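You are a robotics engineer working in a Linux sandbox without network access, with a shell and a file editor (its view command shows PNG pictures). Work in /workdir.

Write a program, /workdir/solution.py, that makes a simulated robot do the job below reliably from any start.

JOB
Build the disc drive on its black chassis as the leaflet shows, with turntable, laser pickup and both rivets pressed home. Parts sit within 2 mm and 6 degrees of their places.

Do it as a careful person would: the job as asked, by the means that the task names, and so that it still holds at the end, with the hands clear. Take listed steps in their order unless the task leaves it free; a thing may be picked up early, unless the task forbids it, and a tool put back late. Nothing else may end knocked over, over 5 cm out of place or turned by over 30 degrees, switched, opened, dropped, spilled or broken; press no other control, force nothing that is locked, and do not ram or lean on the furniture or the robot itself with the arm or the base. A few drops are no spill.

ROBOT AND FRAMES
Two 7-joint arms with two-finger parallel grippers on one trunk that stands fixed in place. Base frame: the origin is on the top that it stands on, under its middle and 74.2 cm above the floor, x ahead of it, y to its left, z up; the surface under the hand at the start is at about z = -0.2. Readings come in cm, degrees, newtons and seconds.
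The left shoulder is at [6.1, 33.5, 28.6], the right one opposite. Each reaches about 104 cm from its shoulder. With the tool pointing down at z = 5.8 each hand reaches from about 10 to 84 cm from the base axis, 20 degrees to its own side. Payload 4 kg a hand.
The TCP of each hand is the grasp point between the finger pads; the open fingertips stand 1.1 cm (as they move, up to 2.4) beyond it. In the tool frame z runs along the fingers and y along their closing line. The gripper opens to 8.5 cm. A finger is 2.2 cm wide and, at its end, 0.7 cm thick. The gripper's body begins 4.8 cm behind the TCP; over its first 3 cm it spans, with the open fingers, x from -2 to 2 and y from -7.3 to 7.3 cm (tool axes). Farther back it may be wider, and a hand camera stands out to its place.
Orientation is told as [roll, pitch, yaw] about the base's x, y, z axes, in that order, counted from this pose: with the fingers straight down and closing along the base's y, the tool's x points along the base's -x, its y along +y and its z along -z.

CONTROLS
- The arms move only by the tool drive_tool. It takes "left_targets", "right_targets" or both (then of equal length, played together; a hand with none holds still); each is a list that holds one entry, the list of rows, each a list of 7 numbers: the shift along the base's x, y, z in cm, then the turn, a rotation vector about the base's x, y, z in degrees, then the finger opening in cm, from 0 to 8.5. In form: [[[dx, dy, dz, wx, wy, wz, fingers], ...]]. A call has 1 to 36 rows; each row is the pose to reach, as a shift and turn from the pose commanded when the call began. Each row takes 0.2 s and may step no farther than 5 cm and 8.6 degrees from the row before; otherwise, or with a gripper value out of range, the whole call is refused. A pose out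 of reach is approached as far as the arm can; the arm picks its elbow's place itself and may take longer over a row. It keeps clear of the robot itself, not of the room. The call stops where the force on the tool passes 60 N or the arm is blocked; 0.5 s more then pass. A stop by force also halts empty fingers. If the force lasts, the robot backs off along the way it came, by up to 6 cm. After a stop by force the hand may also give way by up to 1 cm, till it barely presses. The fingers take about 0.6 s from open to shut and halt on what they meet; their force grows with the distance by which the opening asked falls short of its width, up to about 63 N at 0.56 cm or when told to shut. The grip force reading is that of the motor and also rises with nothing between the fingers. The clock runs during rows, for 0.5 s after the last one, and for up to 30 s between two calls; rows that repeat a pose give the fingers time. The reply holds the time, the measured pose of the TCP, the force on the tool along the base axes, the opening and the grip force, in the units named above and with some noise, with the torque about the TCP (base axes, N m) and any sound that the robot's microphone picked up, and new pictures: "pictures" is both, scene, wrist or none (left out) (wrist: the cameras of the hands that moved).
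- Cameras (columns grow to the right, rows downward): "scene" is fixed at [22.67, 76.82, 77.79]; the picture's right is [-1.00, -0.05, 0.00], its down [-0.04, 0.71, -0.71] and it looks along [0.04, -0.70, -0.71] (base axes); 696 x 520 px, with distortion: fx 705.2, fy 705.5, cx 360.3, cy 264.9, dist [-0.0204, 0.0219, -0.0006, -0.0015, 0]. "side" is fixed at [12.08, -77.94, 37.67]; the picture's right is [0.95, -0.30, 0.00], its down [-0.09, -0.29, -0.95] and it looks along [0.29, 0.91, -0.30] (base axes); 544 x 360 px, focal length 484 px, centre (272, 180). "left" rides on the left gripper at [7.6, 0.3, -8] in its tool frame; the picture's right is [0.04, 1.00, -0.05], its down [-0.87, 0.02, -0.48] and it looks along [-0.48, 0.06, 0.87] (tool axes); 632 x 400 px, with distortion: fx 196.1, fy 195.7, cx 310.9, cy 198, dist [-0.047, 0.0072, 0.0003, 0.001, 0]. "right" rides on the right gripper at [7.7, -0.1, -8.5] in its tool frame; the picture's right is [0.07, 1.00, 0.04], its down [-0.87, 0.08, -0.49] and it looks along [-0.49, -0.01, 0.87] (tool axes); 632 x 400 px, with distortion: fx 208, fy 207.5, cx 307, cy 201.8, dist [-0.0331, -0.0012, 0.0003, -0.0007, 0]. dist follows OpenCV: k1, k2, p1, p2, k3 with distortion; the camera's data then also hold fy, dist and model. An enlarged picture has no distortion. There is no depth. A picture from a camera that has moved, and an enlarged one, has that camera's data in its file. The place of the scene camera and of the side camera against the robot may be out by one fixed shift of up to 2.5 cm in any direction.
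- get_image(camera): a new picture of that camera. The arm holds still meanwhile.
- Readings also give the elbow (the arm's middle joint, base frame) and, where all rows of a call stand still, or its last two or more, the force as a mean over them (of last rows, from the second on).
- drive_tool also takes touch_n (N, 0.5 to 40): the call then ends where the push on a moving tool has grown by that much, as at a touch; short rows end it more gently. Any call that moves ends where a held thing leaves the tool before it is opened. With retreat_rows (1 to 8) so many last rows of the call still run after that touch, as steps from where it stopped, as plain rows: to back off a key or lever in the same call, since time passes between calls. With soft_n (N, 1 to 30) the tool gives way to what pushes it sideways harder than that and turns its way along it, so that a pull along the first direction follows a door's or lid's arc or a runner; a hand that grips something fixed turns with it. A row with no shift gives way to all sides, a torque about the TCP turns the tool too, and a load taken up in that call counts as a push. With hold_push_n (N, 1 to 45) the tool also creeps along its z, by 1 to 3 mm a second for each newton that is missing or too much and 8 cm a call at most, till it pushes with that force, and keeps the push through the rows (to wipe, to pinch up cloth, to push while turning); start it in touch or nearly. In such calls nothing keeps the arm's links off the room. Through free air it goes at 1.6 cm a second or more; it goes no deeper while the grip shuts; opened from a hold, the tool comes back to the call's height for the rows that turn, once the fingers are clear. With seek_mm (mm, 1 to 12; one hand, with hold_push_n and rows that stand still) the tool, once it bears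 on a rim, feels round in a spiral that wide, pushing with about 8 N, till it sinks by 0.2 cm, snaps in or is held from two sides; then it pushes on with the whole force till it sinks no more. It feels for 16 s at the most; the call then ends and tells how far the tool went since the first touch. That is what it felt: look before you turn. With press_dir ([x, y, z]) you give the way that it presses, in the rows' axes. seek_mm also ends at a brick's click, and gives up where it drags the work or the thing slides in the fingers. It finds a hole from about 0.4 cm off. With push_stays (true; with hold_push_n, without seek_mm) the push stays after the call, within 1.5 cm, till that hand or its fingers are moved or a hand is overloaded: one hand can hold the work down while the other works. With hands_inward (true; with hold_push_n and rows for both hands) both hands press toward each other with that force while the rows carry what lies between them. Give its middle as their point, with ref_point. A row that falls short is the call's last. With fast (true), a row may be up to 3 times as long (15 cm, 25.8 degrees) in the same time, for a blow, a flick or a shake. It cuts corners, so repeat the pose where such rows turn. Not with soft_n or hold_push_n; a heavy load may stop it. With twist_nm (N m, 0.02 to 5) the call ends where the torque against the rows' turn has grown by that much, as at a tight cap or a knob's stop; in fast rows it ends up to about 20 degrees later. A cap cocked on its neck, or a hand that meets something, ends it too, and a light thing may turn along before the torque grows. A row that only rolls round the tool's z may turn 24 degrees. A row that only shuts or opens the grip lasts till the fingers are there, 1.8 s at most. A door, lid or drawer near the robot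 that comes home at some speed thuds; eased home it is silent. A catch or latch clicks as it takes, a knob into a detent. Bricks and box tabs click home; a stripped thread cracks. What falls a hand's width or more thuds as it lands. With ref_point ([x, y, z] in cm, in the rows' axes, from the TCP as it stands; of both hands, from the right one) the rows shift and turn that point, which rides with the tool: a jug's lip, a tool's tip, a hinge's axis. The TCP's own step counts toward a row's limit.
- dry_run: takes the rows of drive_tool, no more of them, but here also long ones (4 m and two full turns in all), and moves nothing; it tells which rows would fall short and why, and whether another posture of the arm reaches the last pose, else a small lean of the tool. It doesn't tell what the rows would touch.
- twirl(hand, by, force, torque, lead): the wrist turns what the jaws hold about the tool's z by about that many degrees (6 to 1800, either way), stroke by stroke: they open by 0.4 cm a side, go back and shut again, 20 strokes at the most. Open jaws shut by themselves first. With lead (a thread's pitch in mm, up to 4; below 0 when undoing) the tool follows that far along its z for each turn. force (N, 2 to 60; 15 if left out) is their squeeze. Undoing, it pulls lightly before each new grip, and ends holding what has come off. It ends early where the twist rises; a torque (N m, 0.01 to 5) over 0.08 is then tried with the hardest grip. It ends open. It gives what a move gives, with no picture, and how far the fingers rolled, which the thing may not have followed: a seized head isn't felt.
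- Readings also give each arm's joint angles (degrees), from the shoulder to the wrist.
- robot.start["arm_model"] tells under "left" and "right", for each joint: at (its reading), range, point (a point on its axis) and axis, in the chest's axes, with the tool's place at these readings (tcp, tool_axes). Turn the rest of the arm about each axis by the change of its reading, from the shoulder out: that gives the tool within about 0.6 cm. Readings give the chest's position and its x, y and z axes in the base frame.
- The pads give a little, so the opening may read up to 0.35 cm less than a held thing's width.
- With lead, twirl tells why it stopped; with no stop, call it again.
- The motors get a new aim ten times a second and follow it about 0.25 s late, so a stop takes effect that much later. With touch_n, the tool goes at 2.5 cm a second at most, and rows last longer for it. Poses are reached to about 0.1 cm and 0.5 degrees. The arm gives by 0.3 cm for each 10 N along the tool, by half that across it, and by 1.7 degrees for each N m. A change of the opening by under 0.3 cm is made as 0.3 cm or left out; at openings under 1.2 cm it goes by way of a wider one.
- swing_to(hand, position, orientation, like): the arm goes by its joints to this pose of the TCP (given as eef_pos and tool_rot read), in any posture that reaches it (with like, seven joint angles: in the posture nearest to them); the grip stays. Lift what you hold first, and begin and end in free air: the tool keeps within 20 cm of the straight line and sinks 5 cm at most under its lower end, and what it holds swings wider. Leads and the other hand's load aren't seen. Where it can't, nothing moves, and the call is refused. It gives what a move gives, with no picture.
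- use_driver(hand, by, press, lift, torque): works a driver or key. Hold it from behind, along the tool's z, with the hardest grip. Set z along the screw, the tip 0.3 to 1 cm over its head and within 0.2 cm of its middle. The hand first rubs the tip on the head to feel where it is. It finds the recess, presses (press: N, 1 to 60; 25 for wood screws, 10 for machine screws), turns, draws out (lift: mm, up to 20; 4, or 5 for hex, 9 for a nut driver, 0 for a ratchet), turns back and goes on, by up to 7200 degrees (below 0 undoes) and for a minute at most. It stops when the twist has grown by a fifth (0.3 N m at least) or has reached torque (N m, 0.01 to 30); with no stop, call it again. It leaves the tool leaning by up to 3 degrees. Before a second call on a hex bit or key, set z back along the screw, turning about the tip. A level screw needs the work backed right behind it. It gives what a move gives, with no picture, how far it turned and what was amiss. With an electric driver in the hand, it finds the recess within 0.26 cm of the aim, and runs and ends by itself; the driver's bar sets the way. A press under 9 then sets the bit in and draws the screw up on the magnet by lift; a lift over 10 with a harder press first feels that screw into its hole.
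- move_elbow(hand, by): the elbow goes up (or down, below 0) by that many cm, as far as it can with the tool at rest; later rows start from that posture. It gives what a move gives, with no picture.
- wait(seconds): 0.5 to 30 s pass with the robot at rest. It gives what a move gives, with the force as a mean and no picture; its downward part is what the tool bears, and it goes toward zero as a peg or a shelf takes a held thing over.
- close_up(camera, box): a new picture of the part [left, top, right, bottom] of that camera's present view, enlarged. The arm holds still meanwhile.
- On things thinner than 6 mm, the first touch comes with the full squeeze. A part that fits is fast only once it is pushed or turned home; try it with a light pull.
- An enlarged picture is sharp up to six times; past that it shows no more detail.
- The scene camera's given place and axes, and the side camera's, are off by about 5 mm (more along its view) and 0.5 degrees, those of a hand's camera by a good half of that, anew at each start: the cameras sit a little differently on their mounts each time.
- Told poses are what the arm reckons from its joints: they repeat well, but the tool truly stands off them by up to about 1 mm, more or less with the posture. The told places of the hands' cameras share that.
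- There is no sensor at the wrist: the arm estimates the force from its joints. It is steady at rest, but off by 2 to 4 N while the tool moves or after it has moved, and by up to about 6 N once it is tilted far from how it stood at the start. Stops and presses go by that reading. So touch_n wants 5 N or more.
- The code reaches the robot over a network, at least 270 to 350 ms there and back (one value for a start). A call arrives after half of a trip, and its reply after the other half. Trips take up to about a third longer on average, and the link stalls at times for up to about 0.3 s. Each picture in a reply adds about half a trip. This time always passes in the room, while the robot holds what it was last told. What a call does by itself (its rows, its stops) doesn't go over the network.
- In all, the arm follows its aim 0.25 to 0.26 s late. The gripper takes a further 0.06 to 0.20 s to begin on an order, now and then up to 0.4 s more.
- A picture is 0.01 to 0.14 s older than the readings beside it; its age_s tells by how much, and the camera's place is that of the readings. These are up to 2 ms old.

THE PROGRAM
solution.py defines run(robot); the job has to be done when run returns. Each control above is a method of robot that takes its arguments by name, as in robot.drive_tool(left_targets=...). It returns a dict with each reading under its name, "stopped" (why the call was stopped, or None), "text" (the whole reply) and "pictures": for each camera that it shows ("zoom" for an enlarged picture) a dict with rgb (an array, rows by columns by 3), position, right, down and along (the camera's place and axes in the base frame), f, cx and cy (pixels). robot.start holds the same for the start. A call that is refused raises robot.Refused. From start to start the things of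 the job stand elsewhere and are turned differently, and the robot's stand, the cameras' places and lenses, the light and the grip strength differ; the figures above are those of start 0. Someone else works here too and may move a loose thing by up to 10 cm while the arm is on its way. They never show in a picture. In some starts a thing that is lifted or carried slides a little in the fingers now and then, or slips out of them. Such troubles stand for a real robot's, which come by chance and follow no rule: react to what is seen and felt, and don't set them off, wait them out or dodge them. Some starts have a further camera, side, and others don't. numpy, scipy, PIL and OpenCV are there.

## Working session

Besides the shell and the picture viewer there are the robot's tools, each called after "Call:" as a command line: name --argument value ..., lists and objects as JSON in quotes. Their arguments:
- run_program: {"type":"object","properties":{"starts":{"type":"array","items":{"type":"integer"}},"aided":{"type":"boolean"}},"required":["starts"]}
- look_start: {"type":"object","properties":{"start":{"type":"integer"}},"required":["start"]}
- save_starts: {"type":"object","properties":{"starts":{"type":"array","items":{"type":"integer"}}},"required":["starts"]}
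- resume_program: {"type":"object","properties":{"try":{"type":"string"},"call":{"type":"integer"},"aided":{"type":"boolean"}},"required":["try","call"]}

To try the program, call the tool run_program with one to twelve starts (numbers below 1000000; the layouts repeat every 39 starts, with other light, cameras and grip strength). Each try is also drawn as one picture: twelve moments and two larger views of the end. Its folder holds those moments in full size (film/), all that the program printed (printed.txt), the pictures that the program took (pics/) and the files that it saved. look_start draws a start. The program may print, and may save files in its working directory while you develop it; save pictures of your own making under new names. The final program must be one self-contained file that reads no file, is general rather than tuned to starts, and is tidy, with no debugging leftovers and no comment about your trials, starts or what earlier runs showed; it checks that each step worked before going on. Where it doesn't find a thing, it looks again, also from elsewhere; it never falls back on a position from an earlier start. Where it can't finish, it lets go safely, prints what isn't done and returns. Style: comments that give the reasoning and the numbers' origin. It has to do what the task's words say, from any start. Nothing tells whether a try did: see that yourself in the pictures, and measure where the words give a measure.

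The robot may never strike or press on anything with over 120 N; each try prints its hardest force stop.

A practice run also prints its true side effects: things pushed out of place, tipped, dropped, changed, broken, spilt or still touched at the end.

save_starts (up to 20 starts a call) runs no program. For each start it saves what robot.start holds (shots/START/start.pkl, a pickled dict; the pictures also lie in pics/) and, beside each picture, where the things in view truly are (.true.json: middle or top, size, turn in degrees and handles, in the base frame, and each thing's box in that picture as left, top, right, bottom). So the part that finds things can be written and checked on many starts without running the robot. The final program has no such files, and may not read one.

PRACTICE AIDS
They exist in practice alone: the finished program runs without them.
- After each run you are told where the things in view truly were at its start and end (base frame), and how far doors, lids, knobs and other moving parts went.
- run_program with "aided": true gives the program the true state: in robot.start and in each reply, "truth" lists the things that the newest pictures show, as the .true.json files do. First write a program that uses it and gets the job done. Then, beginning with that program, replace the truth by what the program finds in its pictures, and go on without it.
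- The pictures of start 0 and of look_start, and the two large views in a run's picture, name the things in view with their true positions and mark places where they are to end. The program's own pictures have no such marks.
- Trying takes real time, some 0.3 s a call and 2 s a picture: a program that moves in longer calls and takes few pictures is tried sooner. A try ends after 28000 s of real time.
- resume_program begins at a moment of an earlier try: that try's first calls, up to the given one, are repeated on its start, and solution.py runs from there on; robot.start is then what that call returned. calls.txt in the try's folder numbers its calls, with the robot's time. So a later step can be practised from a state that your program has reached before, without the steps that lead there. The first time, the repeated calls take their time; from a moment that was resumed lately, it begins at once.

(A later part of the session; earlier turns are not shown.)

View /workdir/view/m.png

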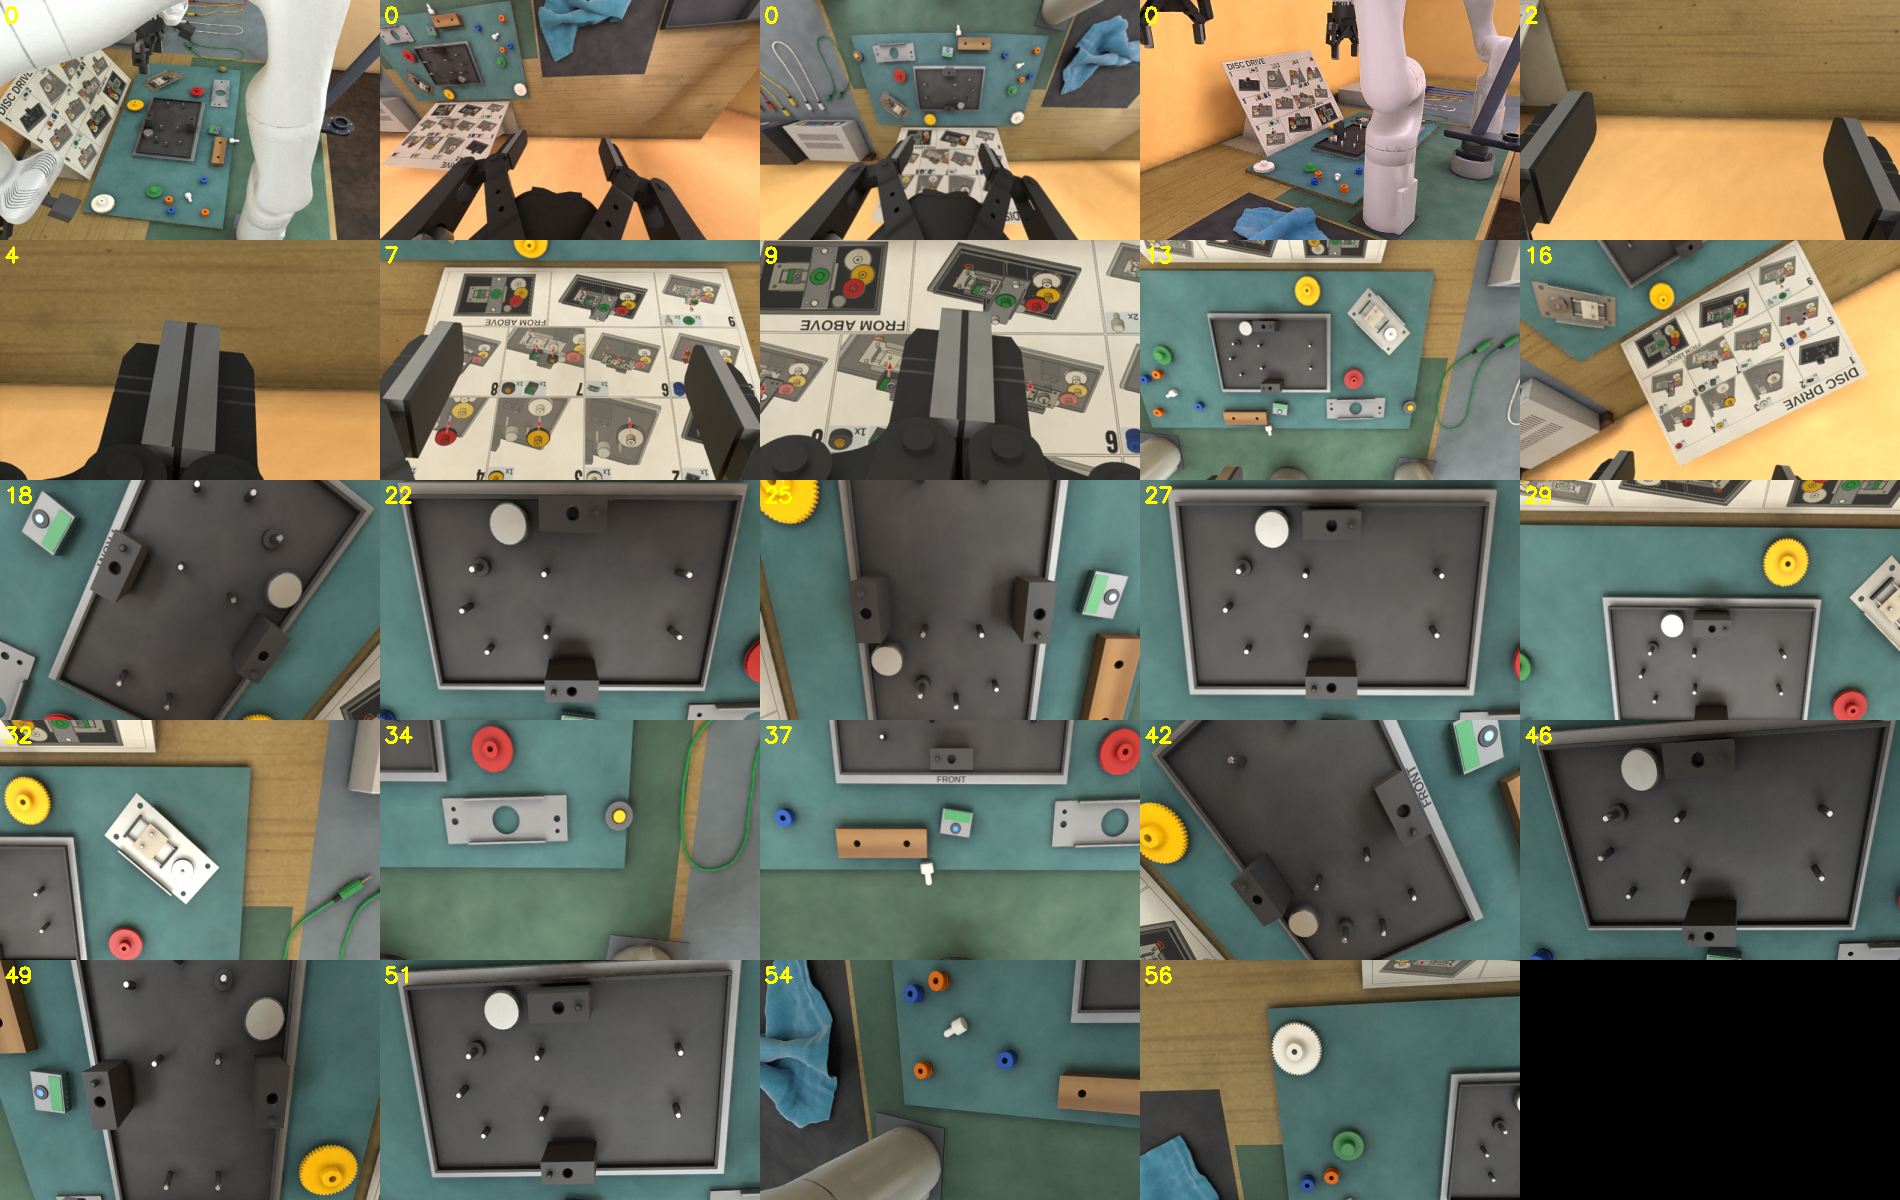

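```bash
cd /workdir && ls dev/src && wc -l dev/src/*.py solution.py
```

```text
00_head.py
10_shape.py
20_parts.py
30_vision.py
40_arm.py
50_room.py
60_setup.py
70_survey.py
80_plan.py
90_job.py
    88 dev/src/00_head.py
   181 dev/src/10_shape.py
   158 dev/src/20_parts.py
   298 dev/src/30_vision.py
   262 dev/src/40_arm.py
   150 dev/src/50_room.py
   131 dev/src/60_setup.py
   204 dev/src/70_survey.py
   210 dev/src/80_plan.py
   418 dev/src/90_job.py
  2067 solution.py
  4167 total
```

```bash
cd /workdir && cat dev/src/90*.py
```

```text
# ------------------------------------------------------------------------------------------------
# The job
# ------------------------------------------------------------------------------------------------

TOUCH = 7       # the force reading is off by up to 4 N on the move
PRESSES = 12, 22, 32, 39, 45    # push fits take up to about 36 N; 45 is the most that the arm holds
FAILURES = 14   # how often a part may go wrong before the job is given up
# How a part may have moved between the pads, along the closing line as y: as they shut on it; and
# since then not at all, by sliding up or down, or also by turning.
ON_GRIPPING = (0.08, 0.15, 0.04, 0.1, 0.1, 0.5), (0.2, 0.2, 0.08, 1, 4, 0.5)
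ON_THE_WAY = (0.003, 0.003, 0.003, 0.03, 0.03, 0.1), (0.003, 0.003, 0.5, 0.03, 0.03, 0.1), (0.1, 0.05, 0.2, 1.5, 6, 0.5)


class Job:
    def __init__(self, room):
        self.room, self.survey = room, Survey(room)
        self.chassis = room.things['chassis']       # as it was last seen well
        self.size = self.chassis.size
        self.picked = None                          # the part that was last taken up

    # Seats

    def seat(self, part):
        return Body(part.shape, self.room.things['chassis'].pose @ shift(self.size * np.array(part.seat)), self.size)

    def seat_for(self, part, body):
        """The body in its seat, turned no more than it needs to be."""
        seat = self.seat(part)
        if not part.shape.round:
            return body.at(min(alike(seat), key=lambda pose: norm(change(body.pose, pose)[3:])))
        end = np.sign(body.axis[2]) if part.shape.twofold else 1
        upright = body.at(moved(body.pose, turned=swing(body.axis, end * Z)))
        return body.at(moved(upright.pose, seat.middle - upright.middle))

    def off_seat(self, part, body):
        """How far a body is beside its seat, above it and turned from it."""
        goal = self.seat_for(part, body)
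        off = body.middle - goal.middle
        return norm(off[:2]), off[2], norm(change(goal.pose, body.pose)[3:])

    def on_pin(self, part, body):
        """Whether a part needs no more than a press. For a rivet it will do to stand in its hole's mouth."""
        aside, above, turned = self.off_seat(part, body)
        highest = (1.05 if part.shape is RIVET else 0.8) * self.size * part.entry
        return aside < 0.25 and turned < 12 and -0.35 < above < highest

    # Looking

    def sight_seat(self, part):
        """Measures the seat with the same camera from the same pose as the held part, so their errors
        cancel. A hand that leans over with a rivet hides most of the chassis, but sees the hole itself."""
        room = self.room
        load = [room.arm.load] if room.arm.held else []
        picture = room.see(self.seat(part).middle, 9, 'chassis')
        picture.blockers += load
        found = fit([picture], self.chassis, (0.3, 0.3, 0.1, 0.1, 0.1, 1), 0.25)
        dbg('chassis', found.match, found.score, change(self.chassis.pose, found.body.pose))
        show(picture, found.body)
        if found.score > 130:
            self.chassis = found.body
        room.things['chassis'] = self.chassis
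        if load and part.shape is RIVET:
            hole = Body(RIVET_HOLE, self.seat(part).pose, self.size)
            picture = room.arm.look(hole.middle, 2)
            picture.blockers, sight = load, unit(picture.eye - hole.middle)
            found = fit([picture], slide(picture, hole, 0.25, sight)[1], (0.1, 0.1, *[0.001] * 4), 0.1,
                        axes=turn(swing(Z, sight))[:3, :3])
            dbg('hole', found.match, found.score, found.body.middle - hole.middle, angle(sight, Z))
            show(picture, found.body)
            if found.match > 0.6 and angle(sight, Z) < 70:
                room.things['chassis'] = self.chassis.at(moved(self.chassis.pose, found.body.middle - hole.middle))

    def in_hand(self, part, freedoms, gain=1.2):
        """Measures how the part sits in the fingers. Each wider freedom has to fit better by this gain."""
        arm = self.room.arm
        picture = self.room.see_part(part, arm.load)
        axes = turn((heading(arm.pose[:3, 1]) - 90) * Z)[:3, :3]
        fits = [refit(picture, arm.load, freedom, (0, -0.45, 0.45, 0.9) if freedom[2] > 0.1 else (0,), axes)
                for freedom in freedoms]
        [dbg('in hand', found.match, found.rim, found.score, change(arm.load.pose, found.body.pose)) for found in fits]
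        best = max(fits, key=lambda found: found.match / gain ** fits.index(found))
        show(picture, best.body)
        if best.match < 0.25:
            raise Trouble("the %s doesn't show between the fingers" % part.name)
        arm.held = best.body.at(inv(arm.pose) @ best.body.pose)

    def behold(self, part):
        """Measures how a part sits on its pin, from where the hand is, or else from better places."""
        room, eyes = self.room, []
        goal = self.seat_for(part, room.things[part])
        for _ in range(3):
            if eyes:
                room.view_from(goal.middle, 16 + goal.radius, unlike=eyes + [goal.middle + Z])
            picture = room.see_part(part, goal)
            eyes.append(picture.eye)
            found = refit(picture, goal, (0.01, 0.01, 0.5, 3, 3, 1), np.arange(0, 0.8 * part.entry, 0.4))
            dbg('behold', found.match, found.rim, found.score, change(goal.pose, found.body.pose))
            show(picture, found.body)
            if found.match > 0.42 and self.on_pin(part, found.body):
                room.things[part] = found.body
                return
        self.survey.lose(part, goal.middle)
        raise Trouble("the %s didn't stay in its seat" % part.name)

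    # Handling

    def come_down(self, part, goal):
        arm = self.room.arm
        touched = arm.straight(goal, 0.3, touch_n=TOUCH)
        if not arm.near(goal, 0.2 if touched else 0.3, 2):
            self.room.snags.append(goal)
            if touched:
                self.survey.lose(part, self.room.things[part].middle)
            raise Trouble("the fingers didn't get down to the %s" % part.name)

    def take_hold(self, part, plan):
        """0.4 less than its width holds a rigid part with 15 to 40 N. A damper gets only a few newtons:
        squeezed by a tenth, its hole is narrower than its pin. Fingers that shut farther than the part
        is wide have got no more than its brink, so it lies lower than it seemed to."""
        room, arm = self.room, plan.arm
        for squeeze in (0.08, 0.12, 0.17, 0.3) if part.soft else (0.4, 0.5, 0.7):
            arm.fingers(plan.width - squeeze)
            dbg('gripped', plan.width, arm.width, arm.grip)
            if arm.grip > 1.3 and (part.soft or arm.width > plan.width - 0.3 * squeeze):
                if arm.grip < 12 and not part.soft:     # the jaws' play has used up the squeeze
                    arm.fingers(arm.opening - 0.35)
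                return
            arm.fingers(plan.pick.opening)
            if not part.soft:
                height = arm.pose[2, 3]
                if arm.straight(moved(arm.command, -0.25 * Z), 0.06, touch_n=TOUCH):
                    arm.straight(moved(arm.command, 0.1 * Z))
                room.things[part] = room.things[part].at(moved(room.things[part].pose, (arm.pose[2, 3] - height) * Z))
        raise Trouble('the fingers missed the %s' % part.name)

    def pick(self, part, plan):
        room, arm, body = self.room, plan.arm, self.room.things[part]
        arm.fingers(plan.pick.opening)
        room.travel(arm, poised(plan.pick.pose))
        picture = room.see_part(part, body)
        freedom = (0.13, 0.13, 0.06, 0.1, 0.1, 1)
        found = fit([picture], body, freedom)
        if found.match < 0.45:      # the two arms may disagree by more than a fit reaches
            found = best_of([found, fit([picture], slide(picture, body, 0.7)[1], freedom)])
        dbg('before grip', found.match, found.rim, found.score, change(body.pose, found.body.pose))
        show(picture, found.body)
        if found.match < 0.3:
            self.survey.lose(part, body.middle)
            raise Trouble("the %s isn't where it was" % part.name)
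        if found.score > 20:    # else too little of it shows to improve on what is known
            room.things[part] = found.body
        goal = room.things[part].pose @ inv(body.pose) @ plan.pick.pose
        if not arm.near(poised(goal), 0.2 * (plan.pick.opening - plan.width), 1):
            arm.settle(poised(goal), 0.1)
        self.come_down(part, goal)
        self.take_hold(part, plan)
        self.picked, arm.held = part, body.at(inv(arm.pose) @ room.things.pop(part).pose)
        room.snags.clear()
        self.in_hand(part, ON_GRIPPING)
        if arm.straight(moved(arm.pose, LIFT * Z), 1):
            raise Trouble("the %s didn't come up with the fingers" % part.name)

    def let_go(self, part, opening):
        arm = self.room.arm
        self.room.things[part], arm.held = arm.load, None
        arm.fingers(opening)
        arm.straight(moved(arm.pose, 3.5 * Z), 1.2)

    def set_down(self, part, goals, place):
        room, arm = self.room, self.room.arm
        room.travel(arm, moved(place.pose, goals.hover * Z))
        arm.straight(moved(place.pose, place.lift * Z), 0.2, touch_n=TOUCH)
        self.let_go(part, place.opening)
        self.survey.lost_at[part] = room.things[part].middle

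    def nudge(self, part, arm, opening, start, end):
        room = self.room
        dbg('nudge', arm.side, opening, change(start, end))
        arm.fingers(opening)
        room.travel(arm, poised(start))
        self.come_down(part, start)
        arm.straight(end, 0.4, touch_n=TOUCH)
        self.survey.lose(part, room.things[part].middle + change(start, arm.pose)[:3])
        arm.straight(moved(arm.pose, 3.5 * Z - 0.3 * unit(change(start, end)[:3])), 1.2)

    def lower(self, part, goal, lift, sway):
        """Lowers the held part onto its pin, till lift above the tool's goal; tells whether it went on.

        The fits are closer than the arm is true, and a part sticks on its chamfer rather than slide down
        it. So over the first 0.6 the tool may sway by 0.15, along the petals of a flower.
        """
        arm, entry = self.room.arm, self.size * part.entry
        unloaded = arm.force[2]
        if sway:
            t = np.linspace(0, 1, 36)
            path = np.c_[0.15 * np.sin(8 * np.pi * t)[:, None] * circle(36), np.maximum(entry + 0.1 - 0.7 * t, lift)]
            arm.drive([moved(goal, step) for step in path], touch_n=TOUCH)
            dbg('swayed', change(goal, arm.pose))
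            self.in_hand(part, ON_THE_WAY, gain=1.05)   # it may give way in the fingers before the arm feels it
            dbg('half', *self.off_seat(part, arm.load))
            if not self.on_pin(part, arm.load):
                return False
        # A rivet springs out again unless it is pushed past a first catch, 0.5 deep, of a third of its full force.
        most = 2 * TOUCH if part.shape is RIVET else TOUCH
        target = moved(goal, lift * Z)
        for _ in range(4):      # the arm gives way to a tight fit, so what is left is asked for again
            touched = arm.straight(target, 0.15, touch_n=most)
            above = arm.pose[2, 3] - goal[2, 3]
            target = moved(arm.command, (lift - above) * Z)
            dbg('asked', above, arm.force[2] - unloaded)
            if touched or above < lift + 0.12 or arm.force[2] - unloaded > most + 2:
                break
        dbg('down', change(goal, arm.pose), 'entry', entry, 'lift', lift)
        return above < max(entry - 0.33, lift + 0.12)

    def ease(self, unloaded):
        """Takes the push off the held part, since a light one that is let go under load springs away.
        It falls by about 25 N to the cm."""
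        arm = self.room.arm
        for _ in range(3):
            push = arm.force[2] - unloaded
            dbg('load', push)
            if push < 3.5:
                return
            arm.straight(moved(arm.command, push / 25 * Z), 0.15)

    def clear_catch(self, part):
        """A weak grip may slide on a rivet before that passes its first catch, which would then throw it out.
        It stands safely, ready to be pressed, if it is let go just above the catch, 0.15 deep in the hole."""
        arm, entry = self.room.arm, self.size * part.entry
        self.in_hand(part, ON_THE_WAY[:2])
        dbg('catch', *self.off_seat(part, arm.load))
        for _ in range(4):
            depth = entry - self.off_seat(part, arm.load)[1]
            if not 0.2 < depth < 0.47:
                return
            arm.straight(moved(arm.command, (depth - 0.12) * Z), 0.1)
            dbg('raised', *self.off_seat(part, arm.load))

    def feel_in(self, part):
        """Lets the held part feel round for its way in; tells whether it found it."""
        arm = self.room.arm
        arm.drive([arm.command] * 2, hold_push_n=10, seek_mm=3, press_dir=[0, 0, -1])
        self.in_hand(part, ON_THE_WAY)
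        dbg('sought', *self.off_seat(part, arm.load))
        return self.off_seat(part, arm.load)[1] < self.size * part.entry - 0.3

    def insert(self, part, goals, place):
        """Lines the part up over its seat by sight and lowers it. If it comes to bear on the pin or the
        rim it is lined up afresh, and at last made to feel for the way in."""
        room, arm, entry = self.room, self.room.arm, self.size * part.entry
        room.travel(arm, moved(place.pose, goals.hover * Z))
        for attempt in range(3):
            self.in_hand(part, ON_THE_WAY, gain=1 if attempt else 1.2)
            self.sight_seat(part)
            goal = self.seat_for(part, arm.load).pose @ inv(arm.held.pose)
            if norm(change(place.pose, goal)[3:]) > 12:
                raise Trouble('the %s has turned in the fingers' % part.name)
            arm.settle(moved(goal, (entry + 0.3) * Z), 0.05)
            unloaded = arm.force[2]
            # A part that was pushed up in the fingers doesn't take them deeper than was planned.
            lift = min(place.lift + max(place.pose[2, 3] - goal[2, 3] - 0.1, 0), 0.42 * entry)
            sway = attempt or part.shape in (RIVET, DAMPER)
            if self.lower(part, goal, lift, sway) or attempt == 2 and not part.soft and self.feel_in(part):
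                self.ease(unloaded)
                if part.shape is RIVET:
                    self.clear_catch(part)
                return self.let_go(part, place.opening)
            if not arm.holding:
                raise Trouble('the %s slipped out' % part.name)
            arm.straight(moved(goal, goals.hover * Z), 0.6)
        raise Trouble("the %s doesn't go in" % part.name)

    def press(self, part, forces):
        """Presses the part down with the fingertips, harder each time till it snaps home.
        Tells how far above its seat it then feels."""
        room, seat = self.room, self.seat(part)
        height, gap = self.size * np.array(part.face)
        top = moved(seat.pose, (height + fingertip(gap)) * Z)
        tools = np.array([top @ turn(yaw * Z) @ DOWN for yaw in range(0, 360, 15 if part.shape.round else 180)])
        arm = room.arm
        gaps = room.clearances(hand_balls(gap, arm.mount), tools, part, far=0.5).min(1)
        tool = tools[np.argmin(posture_costs(arm, tools) + arm.effort(tools) - 20 * gaps)]
        arm.fingers(gap)
        hover = (self.size * part.entry + 0.5) * Z
        room.travel(arm, moved(tool, hover))
        self.sight_seat(part)
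        tool = moved(tool, self.seat(part).middle - seat.middle)
        arm.settle(moved(tool, hover), 0.08)
        # Under load the arm also bends away from its shoulder, and drags the part askew with 0.3 of the
        # force. A push that leans as much toward the shoulder comes out straight.
        way, snaps = -unit(Z + 0.3 * unit((tool[:3, 3] - arm.shoulder) * (1, 1, 0))), arm.snaps
        arm.straight(moved(tool, -0.2 * Z), 0.15, touch_n=TOUCH)
        dbg('touched', change(tool, arm.pose))
        for force in forces:
            arm.drive([arm.command] * 4, hold_push_n=force, press_dir=way.tolist())
            if arm.snaps > snaps:
                break
        dbg('pressed', change(tool, arm.pose), force)
        felt = arm.pose[2, 3] - tool[2, 3]
        arm.straight(moved(arm.command, -(0.06 * force + 0.3) * way), 1)    # as far as the arm gave way
        arm.straight(moved(arm.command, 3 * Z), 1.2)
        return felt

    # Steps

    def snaps(self):
        return sum(arm.snaps for arm in self.room.arms)

    def clear_away(self, part, whim):
        """Puts a part down in the open, or else pushes it out of its corner; tells whether there was a way."""
        room = self.room
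        goals = resting_goals(room, part, room.things[part])
        if plan := plan_move(room, part, goals, whim):
            dbg('plan', False, plan.cost, plan.arm.side, angle(plan.pick.pose[:3, 2], -Z), angle(plan.place.pose[:3, 2], -Z), plan.place.lift)
            self.pick(part, plan)
            self.set_down(part, goals, plan.place)
        elif plan := plan_nudge(room, part):
            self.nudge(part, *plan)
        return bool(plan)

    def bring(self, part, whim):
        """Gets a part onto its pin. One that can't go there in one grip is first got into the open; if the
        fingers can't get at it at all, a neighbour has to make way."""
        room, survey = self.room, self.survey
        survey.choose(part, self.seat(part).middle)
        for _ in range(5):
            body = survey.inspect(part)
            dbg('lies', body.middle, angle(body.axis, Z), body.lowest - room.table)
            if self.on_pin(part, body):
                return
            goals = seat_goals(part, self.seat(part))
            if plan := plan_move(room, part, goals, whim):
                dbg('plan', True, plan.cost, plan.arm.side, angle(plan.pick.pose[:3, 2], -Z), angle(plan.place.pose[:3, 2], -Z), plan.place.lift)
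                self.pick(part, plan)
                self.insert(part, goals, plan.place)
                return self.behold(part)
            if not (self.clear_away(part, whim) or any(survey.inspect(other) and self.clear_away(other, whim)
                                                       for other in survey.neighbours(part, body.middle))):
                room.snags.clear()
                raise Trouble("the fingers can't get at the %s" % part.name)
        raise Trouble("the %s doesn't come to lie handily" % part.name)

    def send_home(self, part, snaps):
        """Takes a part that is on its pin all the way down. A push fit is home once it has been heard
        to snap; snaps is the count from before the part was touched."""
        things = self.room.things
        if part.push_fit:
            self.press(part, PRESSES if self.snaps() == snaps else PRESSES[:2])
            self.behold(part)
            if self.snaps() == snaps:
                raise Trouble("the %s hasn't snapped home" % part.name)
        else:
            _, above, turned = self.off_seat(part, things[part])
            if (above > 0.2 or turned > 5) and self.press(part, PRESSES[:1]) > 0.2:
                raise Trouble("the %s doesn't go all the way down" % part.name)
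        things[part] = self.seat_for(part, things[part])
        if part.shape is BRIDGE:    # a hand that brings a rivet may see more of it than of the chassis
            things['chassis'] = self.chassis = Body(CHASSIS.joined(things.pop(part).shape, part.seat), self.chassis.pose, self.size)

    def recover(self):
        """Frees the hand after trouble: what it still holds is set down, what it lost is noted as lost."""
        room, arm, part = self.room, self.room.arm, self.picked
        if arm.held and arm.holding:
            arm.straight(moved(arm.pose, 3 * Z), 1)
            goals = resting_goals(room, part, arm.held)
            place = plan_release(room, part, arm.width + 0.2, goals)
            try:
                if place and arm.holding:
                    return self.set_down(part, goals, place)
            except Trouble:
                pass
        if arm.held:
            if arm.holding:
                arm.straight(moved(arm.pose, (room.table - arm.load.lowest) * Z), 0.4, touch_n=TOUCH)
            self.survey.lose(part, arm.load.middle)
            arm.held = None
        arm.fingers(arm.width + 0.5)
        if room.clearances(room.bulk(arm), arm.pose[None]).min() < 2:
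            arm.straight(moved(arm.pose, 3 * Z), 1.5)

    def install(self, part):
        snaps = self.snaps()
        for failures in range(FAILURES):
            dbg('==', part.name, failures)
            try:
                if failures % 3 == 2:       # something else may have been moved into the way
                    self.room.park()
                    self.survey.take_stock()
                self.bring(part, whim=min(failures, 2))
                self.send_home(part, snaps)
                return self.survey.loose.remove(part)
            except (Trouble, self.room.arm.robot.Refused) as trouble:
                print('Trying again: %s.' % trouble)
                dbg('TROUBLE', trouble)
                self.recover()
        raise Trouble("the %s couldn't be fitted" % part.name)


def run(robot):
    room = Room(robot)
    loose = PARTS
    try:
        set_up(room)
        job = Job(room)
        loose = job.survey.loose
        job.survey.take_stock()
        for part in PARTS:
            job.install(part)
    except (Trouble, robot.Refused) as trouble:
        print('Stopped: %s.' % trouble)
    try:
        room.park()
    except (Trouble, robot.Refused) as trouble:
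        print('Not parked: %s.' % trouble)
    print('Not done: %s.' % ', '.join(part.name for part in loose) if loose else 'The drive is built.')
```

```bash
cd /workdir && cat dev/src/00*.py dev/src/20*.py
```

```text
"""Builds the disc drive on its chassis.

Every thing is known as a small solid model. Its pose is measured by fitting the model's edges to
enlarged pictures from the hand cameras, and the same models keep the hands clear of the room.
Lengths are in cm, angles in degrees, forces in N. Poses are 4 x 4 matrices in the base frame.
"""
import collections
import colorsys
import functools
import itertools

import cv2
import numpy as np
from scipy.optimize import least_squares
from scipy.spatial.transform import Rotation

X, Y, Z = np.eye(3)


# ------------------------------------------------------------------------------------------------
# Poses
# ------------------------------------------------------------------------------------------------

def unit(v):
    return v / np.maximum(np.linalg.norm(v, axis=-1, keepdims=True), 1e-12)


def norm(v):
    return np.sqrt(np.einsum('...i,...i', v, v))


def shift(v):
    T = np.eye(4)
    T[:3, 3] = v
    return T


def turn(v):
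    """The turn by a rotation vector in degrees."""
    T = np.eye(4)
    T[:3, :3] = cv2.Rodrigues(np.radians(np.asarray(v, float)))[0]
    return T


def turn_of(T):
    return Rotation.from_matrix(T[..., :3, :3]).as_rotvec(degrees=True)


def moved(T, by=(0, 0, 0), turned=(0, 0, 0)):
    """T shifted, and turned about its own origin, along the base axes."""
    out = turn(turned) @ T
    out[:3, 3] = T[:3, 3] + by
    return out


def change(A, B):
    """The shift and turn that take pose A to pose B, as six numbers."""
    return np.r_[B[:3, 3] - A[:3, 3], turn_of(B @ inv(A))]


def inv(T):
    return np.linalg.inv(T)


def apply(T, points):
    return np.asarray(points, float) @ T[:3, :3].T + T[:3, 3]


def angle(a, b):
    return np.degrees(np.arccos(np.clip((unit(a) * unit(b)).sum(-1), -1, 1)))


def wrap(degrees):
    return (degrees + 180) % 360 - 180


def heading(v):
    return np.degrees(np.arctan2(v[..., 1], v[..., 0]))


def swing(a, b):
    """The shortest turn that takes direction a to direction b, as a rotation vector."""
    return unit(np.cross(a, b)) * angle(a, b)[..., None]


def circle(n):
    a = 2 * np.pi * np.arange(n) / n
    return np.c_[np.cos(a), np.sin(a)]


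# ------------------------------------------------------------------------------------------------
# The kit. Its lengths are read off enlarged pictures and scaled to a chassis 22.4 long; all pieces
# share one size factor, which is measured anew. In the chassis's frame x runs to the right as the
# leaflet draws it, y away from the reader, and z up from the board.
# ------------------------------------------------------------------------------------------------

FLOOR, BOSS, TOWER = 1.2, 2.05, 5.4     # heights of the chassis's floor, pulley boss and towers
GEAR_PINS = (-6.2, -3.4, 2.7), (-7.4, -0.33, 3.3), (-6.2, 2.3, 3.85)
DAMPER_PINS = [(x, y, 3.45) for x in (-1.8, 7.4) for y in (2.0, -2.0)]
RIVET_HOLES = (0, 5.2), (0, -5.2)
BOARD_THICK, PLATE = 0.9, 0.4           # thickness of the board and of the bridge


def chassis_shape():
    shape = Shape(0.1).box((-11.2, 11.2), (-7.3, 7.3), (0, 0.8))
    shape.box((-10.5, 10.5), (-6.5, 6.5), (0, FLOOR), edges=False)
    for wall, z in (0, 0.8), (0, 1.82), (0.24, 1.82), (0.24, FLOOR):
        shape.rectangle((wall - 10.5, 10.5 - wall), (wall - 6.5, 6.5 - wall), z)
    for side in (-1, 1):
        shape.box((side * 10.26, side * 10.5), (-6.5, 6.5), (0, 1.82), edges=False)
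        shape.box((-10.5, 10.5), (side * 6.26, side * 6.5), (0, 1.82), edges=False)
        shape.box((-1.8, 1.8), (side * 4.4, side * 6), (FLOOR, TOWER)).ring(0.32, TOWER, (0, side * 5.2))
        shape.turned([(0.2, TOWER), (0.2, 5.8), (0.12, 6)], (side * 1.2, side * 5.2))
    for x, y, top in (*GEAR_PINS, *DAMPER_PINS):
        shape.turned([(0.25, FLOOR), (0.25, top - 0.25), (0.165, top)], (x, y))
    shape.turned([(0.6, FLOOR), (0.6, BOSS)], GEAR_PINS[2][:2])
    return shape.turned([(1.2, FLOOR), (1.2, 2.48), (1.1, 2.58)], (-4, 4.8))


def frame_shape():
    shape = Shape(0.1).box((-5.54, 5.54), (-2.68, 2.68), (0, 0.27)).box((0.4, 2.8), (-1.48, 1.48), (0.5, 0.98))
    shape.turned([(1.18, 0.27), (1.18, 1.07), (0.19, 1.07), (0.19, 1.65), (0.12, 1.8)], (-2.8, 0))
    for side in (-1, 1):
        shape.box((-3.56, 3.56), (side * 2.68, side * 2.81), (0, 1.23))
        shape.ring(0.295, 0.27, (4.6, side * 2)).ring(0.295, 0.27, (-4.6, side * 2))
        shape.turned([(0.2, 0.98), (0.2, 1.45), (0.13, 1.6)], (2, side * 0.8))
    for x in (-0.85, 3.93):
        shape.box((x - 0.15, x + 0.15), (-1.37, 1.37), (0.27, 0.93))
    return shape


def bridge_shape():
    shape = Shape(0.1, twofold=True).box((-2.2, 2.2), (-6.2, 6.2), (0, PLATE)).ring(1.38, PLATE)
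    for side in (-1, 1):
        shape.box((side * 2.02, side * 2.2), (-3.98, 3.98), (PLATE, 1.06))
        shape.ring(0.335, PLATE, (0, side * 5.2)).ring(0.22, PLATE, (side * 1.2, side * 5.2))
    return shape


def damper_shape():
    half = [(0.745, 0), (0.8, 0.055), (0.8, 0.445), (0.73, 0.515), (0.6, 0.515)]
    return bored(Shape(0.09, twofold=True).turned(half + [(r, 1.41 - z) for r, z in half[::-1]]))


def pickup_shape():
    shape = Shape(0.08).box((-1.2, 1.2), (-1.5, 1.5), (0, 1.2)).box((0.2, 1.12), (-1.33, 1.33), (1.2, 1.28))
    shape.ring(0.3, 0, (0.4, 0.8)).ring(0.3, 0, (0.4, -0.8))
    return shape.turned([(0.53, 1.2), (0.53, 1.35), (0.3, 1.35), (0.21, 1.42)], (-0.5, 0))


def wheel_shape(lower, disc, hub, toothed=False):
    """Up to three cylinders on one another, each as (radius, top). Teeth count to half their depth."""
    profile = [(lower[0], 0), lower] if lower[1] else []
    profile += [(disc[0], lower[1]), disc, (hub[0], disc[1]), (hub[0], hub[1] - 0.06), (hub[0] - 0.06, hub[1])]
    return Shape(0.09, toothed).turned(profile)


def bored(shape):
    return shape.ring(0.28, 0).ring(0.28, shape.cones[-1, 5])


CHASSIS = chassis_shape()
BOARD = Shape(0.5).box((-29, 29), (-15.8, 13.8), (-BOARD_THICK, 0))
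BLOCK = Shape(0.5).box((-11.55, -2.5), (-14.25, -11.4), (0, 1.7))      # the wooden one that is fixed to the board
# The leaflet, from the middle of its lower edge, with the dark plan view that is printed on it.
LEAFLET = Shape(0.2).box((-21, 21), (0, 30.2), (-0.05, 0)).rectangle((7.7, 18), (1, 7.8), 0)
LEAFLET_LEAN = 60
LEAFLET_BULK = Shape(5).box((-22, 22), (-0.5, 31.5), (-20, 0.5))     # with its prop and a margin
LEAFLET_STRIP = Shape(5).box((-40, 40), (-0.5, 35), (-20, 0.5))      # wherever behind the board it stands
# What lies round the work place isn't looked at, so the hands keep high over it, and short of the wall.
OUTSKIRTS = (Shape(9).box((-120, -46), (-40, 40), (0, 18)).box((46, 120), (-40, 40), (0, 18))
             .box((-46, 46), (24, 40), (0, 18)).box((-46, 46), (33, 40), (0, 120)))
BRIDGE, DAMPER = bridge_shape(), damper_shape()
RIVET = Shape(0.08).turned([(0.2, 0), (0.3, 0.13), (0.3, 1.3), (0.65, 1.3), (0.65, 2.19), (0.55, 2.3)])
RIVET_HOLE = Shape(0.04).turned([(0.335, 1.29), (0.335, 1.3)])      # its mouth, in the frame of a seated rivet
TURNTABLE = Shape(0.08).turned([(1.4, 0), (1.4, 0.91), (0.72, 0.91), (0.58, 1.32)])

# Hue, how far it may stray, and the range of saturation. They are wide, since glare pales a colour.
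COLOURS = {'red': (355, 35, 0.2, 1), 'orange': (26, 22, 0.45, 1), 'yellow': (52, 20, 0.2, 1),
           'green': (135, 28, 0.18, 1), 'blue': (220, 22, 0.38, 1), 'white': (0, 180, 0, 0.25),
           'grey': (0, 180, 0, 0.5)}


class Hold:
    """A place for the fingers. Its frame has the closing line as y; the pads touch along its z."""

    def __init__(self, width, low, high, at=(0, 0), turned=(0, 0, 0), cost=0.0):
        self.width, self.length, self.cost = width, high - low, cost
        self.frame = shift((*at, (low + high) / 2)) @ turn(turned)


class Part:
    """seat is where its underside ends up; entry is how far above that it first meets its pin or hole.
    face is the height at which it can be pressed down and the gap to leave between the fingertips
    for that. mark is a colour and where it shows, for a part that is otherwise grey."""

    def __init__(self, name, shape, colour, seat, entry, holds, face=None, push_fit=False, mark=None):
        self.name, self.shape, self.colour, self.seat, self.entry = name, shape, colour, seat, entry
        self.holds, self.face, self.push_fit, self.mark = holds, face, push_fit, mark
        self.soft = shape is DAMPER

    def like(self, other):
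        return self.shape is other.shape and self.colour == other.colour


def damper(name, colour, pin):
    return Part(name, DAMPER, colour, (*pin[:2], FLOOR), pin[2] - FLOOR,
                [Hold(1.6, 0, 1.4), Hold(1.4, 0.1, 1.3, turned=90 * X, cost=1)], face=(1.4, 0.9))     # astride the pin


def rivet(name, hole):
    return Part(name, RIVET, 'white', (*hole, TOWER + PLATE - 1.3), 1.3,
                [Hold(1.3, 1.3, 2.2), Hold(2.3, 0.9, 1.4, turned=90 * X, cost=1), Hold(0.6, 0.15, 1.2, cost=8)],
                face=(2.3, 0), push_fit=True)


def wheel(name, colour, pin, foot, lower, disc, hub, toothed=False):
    return Part(name, bored(wheel_shape(lower, disc, hub, toothed)), colour, (*pin[:2], foot), pin[2] - foot,
                [Hold(2 * hub[0], disc[1], hub[1]), Hold(2 * disc[0] - 0.15 * toothed, lower[1], disc[1], cost=3)],
                face=(hub[1], 0))


# The leaflet's steps 2 to 9. The frame lies on the 1.4 high dampers, and carries the next two parts.
DECK = FLOOR + 1.4
PARTS = [
    wheel('large gear', 'white', GEAR_PINS[0], FLOOR, (0, 0), (2.4, 0.78), (0.8, 1.9), toothed=True),
    wheel('double gear', 'yellow', GEAR_PINS[1], FLOOR, (0.88, 0.85), (2.1, 1.4), (0.7, 2.4), toothed=True),
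    wheel('belt pulley', 'red', GEAR_PINS[2], BOSS, (0.78, 0.71), (1.9, 1.17), (0.7, 2.22)),
    damper('rear blue damper', 'blue', DAMPER_PINS[0]),
    damper('front blue damper', 'blue', DAMPER_PINS[1]),
    damper('rear orange damper', 'orange', DAMPER_PINS[2]),
    damper('front orange damper', 'orange', DAMPER_PINS[3]),
    Part('motor frame', frame_shape(), 'grey', (2.8, 0, DECK), DAMPER_PINS[0][2] - DECK,
         [Hold(5.7, 0, 1.2, (x, 0), cost=abs(x) / 2) for x in (0.7, 2.5, -2.5)], face=(1.23, 4.8)),    # on its rails
    Part('turntable', TURNTABLE, 'grey', (0, 0, DECK + 1.05), 0.75,
         [Hold(2.8, 0, 0.9), Hold(1.3, 0.15, 1.15, turned=90 * X, cost=3)],
         face=(1.3, 0), push_fit=True, mark=('yellow', (0, 0, 1.3))),
    Part('laser pickup', pickup_shape(), 'grey', (4.4, 0, DECK + 1.0), 0.6,
         [Hold(3.0, 0, 1.2), Hold(2.4, 0, 1.2, turned=90 * Z)],
         face=(1.2, 1.5), push_fit=True, mark=('green', (0.7, 0, 1.28))),     # astride the lens
    Part('clamp bridge', BRIDGE, 'grey', (0, 0, TOWER), 0.6,
         [Hold(4.4, 0, 1.1, (0, y), 90 * Z, cost=abs(y) / 2) for y in (0, 2.5, -2.5)], face=(PLATE, 5)),
    Part('disc clamper', wheel_shape((1.25, 0.63), (1.66, 0.96), (0.77, 2.0)), 'green', (0, 0, TOWER + PLATE - 0.63), 0.63,
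         [Hold(1.6, 0.97, 2.0), Hold(3.4, 0.55, 1.05, cost=3)], face=(2.0, 0)),
    rivet('rear rivet', RIVET_HOLES[0]),
    rivet('front rivet', RIVET_HOLES[1])]
```

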